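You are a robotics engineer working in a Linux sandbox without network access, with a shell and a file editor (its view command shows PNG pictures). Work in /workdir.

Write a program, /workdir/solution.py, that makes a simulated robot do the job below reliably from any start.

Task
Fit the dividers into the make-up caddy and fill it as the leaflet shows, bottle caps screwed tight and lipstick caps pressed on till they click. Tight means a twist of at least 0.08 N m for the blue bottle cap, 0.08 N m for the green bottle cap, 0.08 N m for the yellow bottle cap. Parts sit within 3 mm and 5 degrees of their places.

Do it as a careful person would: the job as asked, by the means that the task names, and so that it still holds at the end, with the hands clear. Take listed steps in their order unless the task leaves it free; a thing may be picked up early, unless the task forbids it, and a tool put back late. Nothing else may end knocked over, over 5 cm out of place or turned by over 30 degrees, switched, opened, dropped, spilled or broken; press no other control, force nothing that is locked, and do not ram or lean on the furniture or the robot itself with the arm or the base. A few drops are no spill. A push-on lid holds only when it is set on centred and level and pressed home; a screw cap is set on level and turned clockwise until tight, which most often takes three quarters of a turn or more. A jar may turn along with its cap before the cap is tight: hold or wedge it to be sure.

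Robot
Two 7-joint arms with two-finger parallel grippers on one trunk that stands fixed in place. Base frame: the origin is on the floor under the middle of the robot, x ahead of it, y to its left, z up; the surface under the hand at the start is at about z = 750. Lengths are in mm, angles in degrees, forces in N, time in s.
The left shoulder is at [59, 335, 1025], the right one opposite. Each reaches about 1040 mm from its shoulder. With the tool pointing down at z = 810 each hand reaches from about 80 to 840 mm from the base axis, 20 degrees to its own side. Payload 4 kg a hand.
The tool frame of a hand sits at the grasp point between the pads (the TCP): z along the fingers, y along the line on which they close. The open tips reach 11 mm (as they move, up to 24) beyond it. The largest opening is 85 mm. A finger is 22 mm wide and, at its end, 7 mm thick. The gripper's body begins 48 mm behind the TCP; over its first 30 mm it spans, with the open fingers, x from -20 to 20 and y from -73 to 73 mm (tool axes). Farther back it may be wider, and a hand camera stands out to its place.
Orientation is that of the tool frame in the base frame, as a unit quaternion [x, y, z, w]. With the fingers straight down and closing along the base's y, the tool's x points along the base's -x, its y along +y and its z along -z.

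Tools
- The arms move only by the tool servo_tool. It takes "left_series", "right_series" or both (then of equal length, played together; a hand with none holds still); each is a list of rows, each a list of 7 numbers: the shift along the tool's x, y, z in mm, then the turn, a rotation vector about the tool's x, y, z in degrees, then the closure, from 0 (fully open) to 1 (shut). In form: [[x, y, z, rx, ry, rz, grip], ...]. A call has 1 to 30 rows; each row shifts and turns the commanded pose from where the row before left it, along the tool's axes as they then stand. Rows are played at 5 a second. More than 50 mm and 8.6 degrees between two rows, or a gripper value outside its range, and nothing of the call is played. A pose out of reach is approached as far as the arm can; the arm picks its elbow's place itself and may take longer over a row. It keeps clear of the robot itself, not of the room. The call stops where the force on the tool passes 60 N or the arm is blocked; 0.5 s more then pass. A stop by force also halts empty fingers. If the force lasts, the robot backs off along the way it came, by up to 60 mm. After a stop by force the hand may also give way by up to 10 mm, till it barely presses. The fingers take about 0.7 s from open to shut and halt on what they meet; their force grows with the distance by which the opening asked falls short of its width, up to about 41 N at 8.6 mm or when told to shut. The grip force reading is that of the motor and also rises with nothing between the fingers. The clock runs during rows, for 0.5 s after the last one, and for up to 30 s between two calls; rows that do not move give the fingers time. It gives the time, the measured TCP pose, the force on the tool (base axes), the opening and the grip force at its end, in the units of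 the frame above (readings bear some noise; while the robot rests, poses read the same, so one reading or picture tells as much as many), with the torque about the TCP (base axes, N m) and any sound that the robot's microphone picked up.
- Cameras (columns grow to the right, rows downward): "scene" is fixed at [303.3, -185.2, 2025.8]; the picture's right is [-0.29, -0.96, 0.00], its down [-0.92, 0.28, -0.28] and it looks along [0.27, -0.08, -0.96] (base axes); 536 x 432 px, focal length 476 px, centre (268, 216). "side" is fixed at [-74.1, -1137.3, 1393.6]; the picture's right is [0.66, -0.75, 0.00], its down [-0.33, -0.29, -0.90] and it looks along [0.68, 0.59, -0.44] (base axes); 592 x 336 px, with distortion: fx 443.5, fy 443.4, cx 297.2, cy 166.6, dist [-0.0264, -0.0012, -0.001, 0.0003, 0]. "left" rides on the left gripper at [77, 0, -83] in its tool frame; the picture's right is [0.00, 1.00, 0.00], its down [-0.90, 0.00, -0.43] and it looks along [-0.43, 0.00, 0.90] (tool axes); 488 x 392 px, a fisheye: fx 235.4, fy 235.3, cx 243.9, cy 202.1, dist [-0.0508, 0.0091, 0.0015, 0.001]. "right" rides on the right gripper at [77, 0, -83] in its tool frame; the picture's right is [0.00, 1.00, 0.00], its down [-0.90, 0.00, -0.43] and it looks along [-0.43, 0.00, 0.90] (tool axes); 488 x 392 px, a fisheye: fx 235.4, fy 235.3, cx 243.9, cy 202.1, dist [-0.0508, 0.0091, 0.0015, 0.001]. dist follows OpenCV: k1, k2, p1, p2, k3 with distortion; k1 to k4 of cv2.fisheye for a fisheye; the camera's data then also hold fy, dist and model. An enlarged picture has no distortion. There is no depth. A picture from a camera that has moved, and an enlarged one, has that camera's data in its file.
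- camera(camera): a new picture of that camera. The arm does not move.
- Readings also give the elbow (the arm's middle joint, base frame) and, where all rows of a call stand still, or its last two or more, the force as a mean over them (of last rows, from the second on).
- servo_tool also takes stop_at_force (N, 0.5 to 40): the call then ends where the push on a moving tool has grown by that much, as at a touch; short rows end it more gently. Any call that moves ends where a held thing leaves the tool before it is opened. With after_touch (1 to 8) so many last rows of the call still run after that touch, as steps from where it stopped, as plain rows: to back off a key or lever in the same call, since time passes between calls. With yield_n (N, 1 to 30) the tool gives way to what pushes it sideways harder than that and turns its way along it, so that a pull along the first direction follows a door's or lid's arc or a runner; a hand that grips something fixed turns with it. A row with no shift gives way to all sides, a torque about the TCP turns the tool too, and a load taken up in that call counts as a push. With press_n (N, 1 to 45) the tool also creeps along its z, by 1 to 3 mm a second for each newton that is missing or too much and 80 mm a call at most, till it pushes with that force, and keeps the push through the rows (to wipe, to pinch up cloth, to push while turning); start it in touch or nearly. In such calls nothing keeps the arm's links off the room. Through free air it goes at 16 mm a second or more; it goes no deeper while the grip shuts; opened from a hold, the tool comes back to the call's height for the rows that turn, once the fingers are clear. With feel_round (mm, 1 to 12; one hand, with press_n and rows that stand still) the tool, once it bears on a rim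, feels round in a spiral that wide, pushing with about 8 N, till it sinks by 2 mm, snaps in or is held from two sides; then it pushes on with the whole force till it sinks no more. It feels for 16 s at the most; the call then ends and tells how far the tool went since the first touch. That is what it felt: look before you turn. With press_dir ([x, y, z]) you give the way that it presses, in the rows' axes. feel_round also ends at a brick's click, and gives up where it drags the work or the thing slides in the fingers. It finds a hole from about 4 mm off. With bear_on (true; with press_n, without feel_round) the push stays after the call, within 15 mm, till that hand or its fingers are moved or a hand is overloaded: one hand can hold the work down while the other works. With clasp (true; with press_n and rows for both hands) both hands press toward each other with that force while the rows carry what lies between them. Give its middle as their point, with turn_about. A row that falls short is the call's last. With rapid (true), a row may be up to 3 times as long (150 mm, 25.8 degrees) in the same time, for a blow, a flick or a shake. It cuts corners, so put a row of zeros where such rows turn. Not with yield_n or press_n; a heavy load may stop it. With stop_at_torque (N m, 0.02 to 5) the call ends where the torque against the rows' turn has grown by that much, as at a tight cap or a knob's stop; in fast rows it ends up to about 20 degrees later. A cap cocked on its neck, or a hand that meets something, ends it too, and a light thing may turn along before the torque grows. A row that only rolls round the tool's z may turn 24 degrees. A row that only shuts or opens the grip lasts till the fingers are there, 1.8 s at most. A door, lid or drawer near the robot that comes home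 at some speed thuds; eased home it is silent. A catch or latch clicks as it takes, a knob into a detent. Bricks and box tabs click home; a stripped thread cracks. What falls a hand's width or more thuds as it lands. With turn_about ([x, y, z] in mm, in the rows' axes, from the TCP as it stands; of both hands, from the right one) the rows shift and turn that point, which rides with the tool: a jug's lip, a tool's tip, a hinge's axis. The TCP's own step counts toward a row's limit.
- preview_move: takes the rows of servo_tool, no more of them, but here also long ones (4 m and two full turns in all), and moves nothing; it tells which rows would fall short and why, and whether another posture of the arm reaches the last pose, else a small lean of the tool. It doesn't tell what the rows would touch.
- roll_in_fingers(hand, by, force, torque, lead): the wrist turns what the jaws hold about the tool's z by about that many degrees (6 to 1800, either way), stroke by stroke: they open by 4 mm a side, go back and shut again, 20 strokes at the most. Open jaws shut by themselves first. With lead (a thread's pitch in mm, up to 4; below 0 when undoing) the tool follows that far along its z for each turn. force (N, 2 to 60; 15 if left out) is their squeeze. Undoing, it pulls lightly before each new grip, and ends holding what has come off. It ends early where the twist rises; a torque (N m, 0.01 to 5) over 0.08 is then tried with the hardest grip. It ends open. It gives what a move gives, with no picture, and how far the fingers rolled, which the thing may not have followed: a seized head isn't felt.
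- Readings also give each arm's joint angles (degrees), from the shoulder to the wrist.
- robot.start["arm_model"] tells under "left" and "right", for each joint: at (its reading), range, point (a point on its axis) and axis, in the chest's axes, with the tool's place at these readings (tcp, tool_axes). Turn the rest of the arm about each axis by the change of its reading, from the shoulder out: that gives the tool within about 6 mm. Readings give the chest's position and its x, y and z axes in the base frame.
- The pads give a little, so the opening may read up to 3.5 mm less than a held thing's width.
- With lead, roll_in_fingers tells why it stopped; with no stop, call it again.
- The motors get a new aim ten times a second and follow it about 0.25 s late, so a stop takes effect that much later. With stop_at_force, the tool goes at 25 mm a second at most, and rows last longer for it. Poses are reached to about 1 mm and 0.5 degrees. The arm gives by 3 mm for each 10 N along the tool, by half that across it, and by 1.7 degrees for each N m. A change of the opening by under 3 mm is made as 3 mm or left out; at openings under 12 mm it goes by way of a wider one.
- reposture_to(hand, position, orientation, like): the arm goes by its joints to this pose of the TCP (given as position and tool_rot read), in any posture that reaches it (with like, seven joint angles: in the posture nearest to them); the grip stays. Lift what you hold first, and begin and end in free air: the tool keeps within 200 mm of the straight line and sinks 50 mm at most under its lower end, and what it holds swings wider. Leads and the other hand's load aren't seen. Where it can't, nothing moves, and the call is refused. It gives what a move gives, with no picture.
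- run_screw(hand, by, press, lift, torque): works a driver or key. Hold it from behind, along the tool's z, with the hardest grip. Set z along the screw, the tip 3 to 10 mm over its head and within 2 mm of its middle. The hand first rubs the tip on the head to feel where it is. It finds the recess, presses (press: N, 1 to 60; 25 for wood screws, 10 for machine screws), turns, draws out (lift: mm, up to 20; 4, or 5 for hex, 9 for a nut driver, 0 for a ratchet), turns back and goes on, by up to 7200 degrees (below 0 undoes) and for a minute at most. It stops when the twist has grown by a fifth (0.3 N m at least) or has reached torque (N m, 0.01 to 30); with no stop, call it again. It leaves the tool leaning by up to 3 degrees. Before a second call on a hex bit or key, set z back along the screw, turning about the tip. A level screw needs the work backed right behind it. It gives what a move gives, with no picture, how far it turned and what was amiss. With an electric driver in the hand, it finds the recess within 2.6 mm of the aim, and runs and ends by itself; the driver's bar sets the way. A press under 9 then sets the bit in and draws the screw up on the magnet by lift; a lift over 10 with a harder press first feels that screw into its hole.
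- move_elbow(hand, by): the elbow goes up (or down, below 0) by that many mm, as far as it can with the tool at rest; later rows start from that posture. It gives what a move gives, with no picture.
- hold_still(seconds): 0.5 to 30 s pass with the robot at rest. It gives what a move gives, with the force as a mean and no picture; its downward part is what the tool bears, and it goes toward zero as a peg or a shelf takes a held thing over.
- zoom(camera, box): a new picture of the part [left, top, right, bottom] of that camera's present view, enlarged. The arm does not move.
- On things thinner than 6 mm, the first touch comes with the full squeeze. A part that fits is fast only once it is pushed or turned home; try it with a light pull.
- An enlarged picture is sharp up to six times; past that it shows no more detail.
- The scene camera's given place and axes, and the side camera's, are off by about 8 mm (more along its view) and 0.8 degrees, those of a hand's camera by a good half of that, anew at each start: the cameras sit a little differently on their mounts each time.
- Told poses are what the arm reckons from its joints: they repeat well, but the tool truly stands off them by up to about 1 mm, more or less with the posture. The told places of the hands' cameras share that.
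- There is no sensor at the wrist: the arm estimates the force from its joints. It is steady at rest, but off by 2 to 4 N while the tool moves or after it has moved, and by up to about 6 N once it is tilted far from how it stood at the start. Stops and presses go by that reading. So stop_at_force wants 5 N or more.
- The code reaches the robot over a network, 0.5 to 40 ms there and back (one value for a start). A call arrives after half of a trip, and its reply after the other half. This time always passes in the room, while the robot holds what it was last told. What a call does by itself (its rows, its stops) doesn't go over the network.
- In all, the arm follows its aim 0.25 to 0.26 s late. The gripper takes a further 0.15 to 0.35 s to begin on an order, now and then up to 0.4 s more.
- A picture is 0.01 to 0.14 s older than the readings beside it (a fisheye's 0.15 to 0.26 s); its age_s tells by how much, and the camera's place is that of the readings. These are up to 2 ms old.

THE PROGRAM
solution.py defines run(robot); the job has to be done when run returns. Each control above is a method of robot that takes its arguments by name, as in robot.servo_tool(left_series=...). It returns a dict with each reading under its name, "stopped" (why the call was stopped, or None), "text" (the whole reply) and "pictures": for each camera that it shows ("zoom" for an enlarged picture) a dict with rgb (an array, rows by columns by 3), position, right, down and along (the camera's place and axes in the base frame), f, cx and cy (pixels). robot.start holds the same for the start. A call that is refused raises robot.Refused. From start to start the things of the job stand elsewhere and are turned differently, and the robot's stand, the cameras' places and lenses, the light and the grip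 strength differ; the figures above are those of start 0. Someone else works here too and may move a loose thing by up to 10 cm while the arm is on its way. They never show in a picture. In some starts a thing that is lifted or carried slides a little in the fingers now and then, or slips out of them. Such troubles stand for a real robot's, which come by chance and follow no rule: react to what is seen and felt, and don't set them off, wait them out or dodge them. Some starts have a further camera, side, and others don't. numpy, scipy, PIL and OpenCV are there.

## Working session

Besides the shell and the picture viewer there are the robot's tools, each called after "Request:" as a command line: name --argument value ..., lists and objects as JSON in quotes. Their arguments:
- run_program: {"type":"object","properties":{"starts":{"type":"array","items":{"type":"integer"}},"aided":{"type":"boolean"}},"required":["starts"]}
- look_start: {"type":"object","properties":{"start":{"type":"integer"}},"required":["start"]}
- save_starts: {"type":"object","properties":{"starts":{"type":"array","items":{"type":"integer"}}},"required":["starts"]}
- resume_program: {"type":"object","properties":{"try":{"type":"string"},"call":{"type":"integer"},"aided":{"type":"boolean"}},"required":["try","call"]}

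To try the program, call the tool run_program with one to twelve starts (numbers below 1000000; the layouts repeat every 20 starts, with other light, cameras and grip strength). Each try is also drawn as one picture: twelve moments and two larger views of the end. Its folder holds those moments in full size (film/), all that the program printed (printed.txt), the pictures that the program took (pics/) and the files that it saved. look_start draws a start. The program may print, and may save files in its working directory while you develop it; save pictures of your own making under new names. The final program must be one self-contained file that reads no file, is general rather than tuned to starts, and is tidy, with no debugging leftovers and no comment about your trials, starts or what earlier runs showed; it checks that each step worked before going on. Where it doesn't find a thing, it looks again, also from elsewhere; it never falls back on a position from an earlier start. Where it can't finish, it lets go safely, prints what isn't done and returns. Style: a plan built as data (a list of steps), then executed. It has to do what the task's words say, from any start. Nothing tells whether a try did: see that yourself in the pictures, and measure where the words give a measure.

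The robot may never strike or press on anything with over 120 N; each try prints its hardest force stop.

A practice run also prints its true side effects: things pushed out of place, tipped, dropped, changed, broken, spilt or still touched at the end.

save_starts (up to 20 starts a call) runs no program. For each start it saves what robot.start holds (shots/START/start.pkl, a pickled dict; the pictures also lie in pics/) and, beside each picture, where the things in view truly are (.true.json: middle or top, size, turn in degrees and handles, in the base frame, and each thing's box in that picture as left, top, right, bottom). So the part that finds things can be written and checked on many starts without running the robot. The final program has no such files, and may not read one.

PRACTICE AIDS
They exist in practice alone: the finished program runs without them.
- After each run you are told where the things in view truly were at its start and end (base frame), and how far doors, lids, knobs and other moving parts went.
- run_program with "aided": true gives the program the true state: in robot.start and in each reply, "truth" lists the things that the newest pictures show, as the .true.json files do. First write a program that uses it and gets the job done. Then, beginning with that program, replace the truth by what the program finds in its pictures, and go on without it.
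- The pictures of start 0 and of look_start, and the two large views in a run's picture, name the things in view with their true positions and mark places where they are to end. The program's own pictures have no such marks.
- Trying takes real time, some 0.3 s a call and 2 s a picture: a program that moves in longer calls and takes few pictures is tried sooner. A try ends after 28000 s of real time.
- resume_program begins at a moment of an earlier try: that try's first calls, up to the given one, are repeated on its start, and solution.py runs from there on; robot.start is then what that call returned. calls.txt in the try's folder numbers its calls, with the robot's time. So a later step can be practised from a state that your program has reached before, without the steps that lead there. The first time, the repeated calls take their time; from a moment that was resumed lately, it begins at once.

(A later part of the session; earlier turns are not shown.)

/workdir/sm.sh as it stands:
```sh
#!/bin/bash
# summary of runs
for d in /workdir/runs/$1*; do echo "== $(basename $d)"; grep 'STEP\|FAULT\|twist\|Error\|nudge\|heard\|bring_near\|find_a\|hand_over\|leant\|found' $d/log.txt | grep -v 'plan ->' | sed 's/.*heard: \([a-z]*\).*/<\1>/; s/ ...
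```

Request:
run_program --starts '[5,6]' --aided true

```text
start 5: the program ran to its end; ended at 716 s after 512 calls; force stops 0; side effects: none; picture: runs/026_start5/film.png
truly, at the start (base frame, mm): cream make-up caddy middle [635.0, -91.0, 775.0], turned 99.0 degrees; long pink divider middle [699.0, 153.0, 780.0], turned -89.0 degrees; short pink divider middle [700.0, 105.0, 780.0], turned -89.0 degrees; short pink divider middle [701.0, 57.0, 780.0], turned -89.0 degrees; red lipstick middle [604.0, -200.0, 791.0], turned -164.0 degrees; orange lipstick middle [528.0, 64.0, 791.0], turned 80.0 degrees; purple lipstick middle [533.0, 204.0, 791.0], turned -48.0 degrees; blue lotion bottle middle [626.0, -311.0, 792.0], turned -99.0 degrees; green lotion bottle middle [532.0, -426.0, 792.0], turned -137.0 degrees; yellow lotion bottle middle [758.0, -28.0, 792.0], turned -104.0 degrees; red lipstick cap middle [531.0, -488.0, 773.0], turned -102.0 degrees; orange lipstick cap middle [695.0, -252.0, 773.0], turned 122.0 degrees; purple lipstick cap middle [513.0, -183.0, 773.0], turned -129.0 degrees; blue bottle cap middle [530.0, -275.0, 766.0], turned -133.0 degrees; green bottle cap middle [682.0, -376.0, 766.0], turned -176.0 degrees; yellow bottle cap middle [511.0, -20.0, 766.0], turned -138.0 degrees
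truly, at the end (base frame, mm): cream make-up caddy middle [365.0, 0.0, 769.0], turned -90.0 degrees; long pink divider middle [360.0, 1.0, 776.0], turned 0.0 degrees; short pink divider middle [345.0, 269.0, 752.0], turned 135.0 degrees; short pink divider middle [365.0, 22.0, 776.0], turned -90.0 degrees; red lipstick middle [604.0, -200.0, 791.0], turned -164.0 degrees; orange lipstick middle [528.0, 64.0, 791.0], turned 80.0 degrees; purple lipstick middle [533.0, 204.0, 791.0], turned -48.0 degrees; blue lotion bottle middle [626.0, -311.0, 792.0], turned -99.0 degrees; green lotion bottle middle [532.0, -426.0, 792.0], turned -137.0 degrees; yellow lotion bottle middle [758.0, -28.0, 792.0], turned -104.0 degrees; red lipstick cap middle [531.0, -488.0, 773.0], turned -102.0 degrees; orange lipstick cap middle [695.0, -252.0, 773.0], turned 122.0 degrees; purple lipstick cap middle [513.0, -183.0, 773.0], turned -129.0 degrees; blue bottle cap middle [530.0, -275.0, 766.0], turned -133.0 degrees; green bottle cap middle [682.0, -376.0, 766.0], turned -176.0 degrees; yellow bottle cap middle [511.0, -20.0, 766.0], turned -138.0 degrees
long divider: the pink long divider has slipped from the fingers
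first short divider: the pink short divider has slipped from the fingers
first short divider: the pink short divider is not where it was
second short divider: the pink short divider has slipped from the fingers
second short divider: the pink short divider is not where it was
second short divider: the pink short divider is not where it was
second short divider: the pink short divider is not between the fingers
second short divider: the pink short divider is not between the fingers
second short divider: the pink short divider is not between the fingers
second short divider: the pink short divider is not between the fingers
second short divider: the pink short divider is not between the fingers
Not done: second short divider, blue bottle, green bottle, yellow bottle, blue bottle cap, green bottle cap, yellow bottle cap, red lipstick, orange lipstick, purple lipstick, red lipstick cap, orange lipstick cap, purple lipstick cap, all parts

start 6: the program ran to its end; ended at 791 s after 513 calls; force stops 0; side effects: none; picture: runs/026_start6/film.png
truly, at the start (base frame, mm): cream make-up caddy middle [666.0, -17.0, 775.0], turned -10.0 degrees; long pink divider middle [713.0, 382.0, 780.0], turned -92.0 degrees; short pink divider middle [712.0, 334.0, 780.0], turned -92.0 degrees; short pink divider middle [710.0, 286.0, 780.0], turned -92.0 degrees; red lipstick middle [641.0, 201.0, 791.0], turned 53.0 degrees; orange lipstick middle [492.0, 252.0, 791.0], turned 117.0 degrees; purple lipstick middle [538.0, 208.0, 791.0], turned 58.0 degrees; blue lotion bottle middle [495.0, -146.0, 792.0], turned -31.0 degrees; green lotion bottle middle [772.0, -81.0, 792.0], turned 101.0 degrees; yellow lotion bottle middle [542.0, -249.0, 792.0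], turned -93.0 degrees; red lipstick cap middle [497.0, -6.0, 773.0], turned -98.0 degrees; orange lipstick cap middle [577.0, -135.0, 773.0], turned 111.0 degrees; purple lipstick cap middle [521.0, 109.0, 773.0], turned 58.0 degrees; blue bottle cap middle [702.0, -103.0, 766.0], turned -18.0 degrees; green bottle cap middle [774.0, 120.0, 766.0], turned 87.0 degrees; yellow bottle cap middle [521.0, -67.0, 766.0], turned 90.0 degrees
truly, at the end (base frame, mm): cream make-up caddy middle [363.0, 1.0, 769.0], turned 90.0 degrees; long pink divider middle [368.0, 1.0, 776.0], turned -180.0 degrees; short pink divider middle [363.0, 23.0, 776.0], turned 90.0 degrees; short pink divider middle [363.0, -21.0, 776.0], turned 90.0 degrees; red lipstick middle [641.0, 201.0, 791.0], turned 53.0 degrees; orange lipstick middle [492.0, 252.0, 791.0], turned 117.0 degrees; purple lipstick middle [538.0, 208.0, 791.0], turned 58.0 degrees; blue lotion bottle middle [495.0, -146.0, 792.0], turned -31.0 degrees; green lotion bottle middle [772.0, -81.0, 792.0], turned 101.0 degrees; yellow lotion bottle middle [542.0, -249.0, 792.0], turned -93.0 degrees; red lipstick cap middle [497.0, -6.0, 773.0], turned -98.0 degrees; orange lipstick cap middle [577.0, -135.0, 773.0], turned 111.0 degrees; purple lipstick cap middle [521.0, 109.0, 773.0], turned 58.0 degrees; blue bottle cap middle [702.0, -103.0, 766.0], turned -18.0 degrees; green bottle cap middle [774.0, 120.0, 766.0], turned 87.0 degrees; yellow bottle cap middle [521.0, -67.0, 766.0], turned 90.0 degrees
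long divider: the pink long divider has slipped from the fingers
first short divider: the pink short divider has slipped from the fingers
first short divider: the pink short divider has slipped from the fingers
first short divider: the pink short divider is not where it was
first short divider: the pink short divider is not where it was
first short divider: the pink short divider is not where it was
first short divider: the cream caddy is not where it was
second short divider: the pink short divider has slipped from the fingers
second short divider: the pink short divider is not where it was
second short divider: the pink short divider is not where it was
```

```bash
cd /workdir; ./sm.sh 026; grep -h "marks" runs/026*/log.txt | cut -c1-130
```

```text
== 026_start5
[0] the cameras [8] the desk find_all {0 0.38 [ 529.8 -488.2  774.2] tilt 8.32 | [531, -488, 773], 0} [34] caddy [53] longD <thud> [69] FAULT pink longD has slipped from the fingers find_again {1 0.97 [576.2 100.4 758.2] tilt 91.54 | [576, 101, 758], 90} [81] longD+ hand_over [128] first shortD <thud> [142] FAULT pink shortD has slipped from the fingers find_again {2 0.5 [687.3  50.6 788.2] tilt 3.64 | [650, 50, 784], 18} [154] first shortD+ [164] FAULT pink shortD is not where it was find_again {3 0.62 [649.9  52.2 780. ] tilt 23.05 | [650, 50, 784], 18} [176] first shortD++ [214] second shortD [228] FAULT pink shortD has slipped from the fingers find_again {4 0.96 [579.3  87.8 773.6] tilt 0.47 | [579, 87, 774], 180} [240] second shortD+ bring_near [274] FAULT pink shortD is not where it was find_again {5 0.97 [369.4 165.8 752.3] tilt 95.05 | [370, 166, 752], 90} [286] second shortD++ hand_over [299] FAULT pink shortD is not where it was find_again {6 0.97 [355.1 261.1 751.8] tilt 87.72 | [356, 261, 752], 90}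 [311] second shortD+++ hand_over [330] FAULT pink shortD is not between the fingers find_again {7 0.97 [350.8 263.3 752.3] tilt 92.92 | [352, 264, 752], 90} [342] second shortD++++ hand_over [361] FAULT pink shortD is not between the fingers find_again {8 0.96 [354.1 262.  751.7] tilt 92.96 | [355, 262, 752], 90} [373] second shortD+++++ hand_over [392] FAULT pink shortD is not between the fingers find_again find_all {9 0.38 [956.8 -48.6 772.5] tilt 0 | [365, 0, 769], 0} [432] found 10 wood full rack score 0.42 at [700.1 105.5 776.4] tilt 0.3 true None {11 0.98 [351.1 264.3 752.4] tilt 92.83 | [352, 264, 752], 90} {12 0.29 [ 530.7 -486.2  774.4] tilt 12.17 | [531, -488, 773], 0} [432] second shortD++++++ hand_over [452] FAULT pink shortD is not between the fingers find_again find_all [491] found 13 wood full rack score 0.41 at [699.8 105.7 777.3] tilt 0.72 true None {14 0.97 [348.5 266.1 752.1] tilt 89.88 | [349, 266, 752], 90} {15 0.45 [ 531.7 -489.   772.8] tilt 5.3 | [531, -488, 773], 0} [491] second shortD+++++++ hand_over [511] FAULT pink shortD is not between the fingers 
== 026_start6
[0] the cameras [8] the desk find_all [34] caddy [52] longD <thud> [68] FAULT pink longD has slipped from the fingers find_again {0 0.29 [539.3 208.7 793.1] tilt 7.66 | [538, 208, 791], 0} {1 0.96 [622.  297.4 766.5] tilt 88.6 | [621, 298, 766], 86} [80] longD+ hand_over [130] first shortD [142] FAULT pink shortD has slipped from the fingers find_again {2 0.96 [712.6 284.4 780.5] tilt 0.29 | [712, 285, 780], 0} [154] first shortD+ [167] FAULT pink shortD has slipped from the fingers find_again {3 0.63 [388.2  35.8 800.2] tilt 105.82 | [675, 254, 774], 0} [179] first shortD++ [185] FAULT pink shortD is not where it was find_again {4 0.42 [330.6 -22.9 773.4] tilt 16.46 | [675, 254, 774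], 0} find_all [224] found 5 wood full rack score 0.42 at [713.  332.8 777.5] tilt 0.26 true None {6 0.63 [929.8 430.4 767.9] tilt 99.73 | [712, 334, 780], 0} [224] first shortD+++ [232] FAULT pink shortD is not where it was find_again {7 0 [711.2 285.  780. ] tilt 0 | [675, 254, 774], 0} find_all {8 0.15 [ 957.9 -597.1  778.1] tilt 0 | [363, 1, 769], 0} [270] found 9 wood full rack score 0.48 at [712.9 333.2 776.9] tilt 0.24 true None {10 0.55 [862.4 -54.9 776.6] tilt 32.34 | [675, 254, 774], 0} [270] first shortD++++ [276] FAULT pink shortD is not where it was find_again {11 0.31 [782.9 -76.9 777.3] tilt 104.03 | [772, -81, 792], 0} find_all {12 0.49 [411.8   1.3 777.9] tilt 0 | [363, 1, 769], 0} [313] found 13 wood full rack score 0.42 at [712.7 332.7 777.1] tilt 0.9 true None {14 0.95 [675.6 253.5 774.2] tilt 0.41 | [675, 254, 774], 0} [313] first shortD+++++ [335] FAULT cream caddy is not where it was find_again {15 0.95 [362.9   0.3 770.5] tilt 0 | [363, 1, 769], 0} [346] first shortD++++++ [365] second shortD [377] FAULT pink shortD has slipped from the fingers find_again {16 0.63 [700.1 326.5 765.8] tilt 55.88 | [695, 314, 790], 0} [389] second shortD+ [395] FAULT pink shortD is not where it was find_again {17 0.48 [696.5 316.1 784.7] tilt 20.49 | [695, 314, 790], 0} find_all {18 0.26 [939.4 252.1 776.9] tilt 0 | [363, 1, 769], 0} [433] found 19 wood full rack score 0.46 at [712.5 333.4 778.7] tilt 0.44 true None {20 0.56 [862.4 -54.8 777. ] tilt 32.7 | [695, 314, 790], 0} [433] second shortD++ [439] FAULT pink shortD is not where it was find_again {21 0.45 [867.6 300.3 774.5] tilt 29.69 | [695, 314, 790], 0} find_all {22 0.32 [412.5   0.8 776.7] tilt 0 | [363, 1, 769], 0} [476] found 23 wood full rack score 0.36 at [713.  332.7 776.7] tilt 0.53 true None {24 0.93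 [696.6 313.9 789.5] tilt 2.1 | [695, 314, 790], 0} [476] second shortD+++ [513] blueB 
[53] marks 0 cream caddy [0.202, 0.027] tilt 0.0 true 0
[57] marks 1 pink long divider [0.139, 0.014] tilt 0.0 true 0
[90] marks 2 pink long divider [0.006, 0.551] tilt 89.71 true 90
[131] marks 3 pink short divider [0.006, 0.163, 0.008, 0.007] tilt 0.0 true 0
[185] marks 4 pink short divider [0.18, 0.008, 0.009, 0.01] tilt 18.18 true 18
[217] marks 5 pink short divider [0.008, 0.182, 0.005, 0.007] tilt 0.0 true 0
[249] marks 6 pink short divider [0.012, 0.03, 0.01, 0.139] tilt 179.94 true 180
[295] marks 7 pink short divider [0.372, 0.003, 0.004, 0.004] tilt 85.83 true 90
[320] marks 8 pink short divider [0.004, 0.004, 0.376, 0.005] tilt 85.57 true 90
[351] marks 9 pink short divider [0.377, 0.004, 0.004, 0.004] tilt 85.83 true 90
[382] marks 10 pink short divider [0.373, 0.004, 0.005, 0.004] tilt 85.82 true 90
[441] marks 11 pink short divider [0.406, 0.003, 0.004, 0.004] tilt 85.5 true 90
[500] marks 12 pink short divider [0.395, 0.004, 0.004, 0.003] tilt 85.33 true 90
[52] marks 0 cream caddy [0.019, 0.195] tilt 0.0 true 0
[56] marks 1 pink long divider [0.083, 0.021] tilt 0.0 true 0
[89] marks 2 pink long divider [0.935, 0.003] tilt 86.56 true 86
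[133] marks 3 pink short divider [0.008, 0.157, 0.007, 0.006] tilt 0.0 true 0
[157] marks 4 pink short divider [0.226, 0.008, 0.009, 0.005] tilt 0.0 true 0
[323] marks 5 pink short divider [0.011, 0.315, 0.009, 0.012] tilt 0.25 true 0
[368] marks 6 pink short divider [0.006, 0.053, 0.006, 0.009] tilt 0.0 true 0
[486] marks 7 pink short divider [0.067, 0.004, 0.005, 0.004] tilt 0.2 true 0
```

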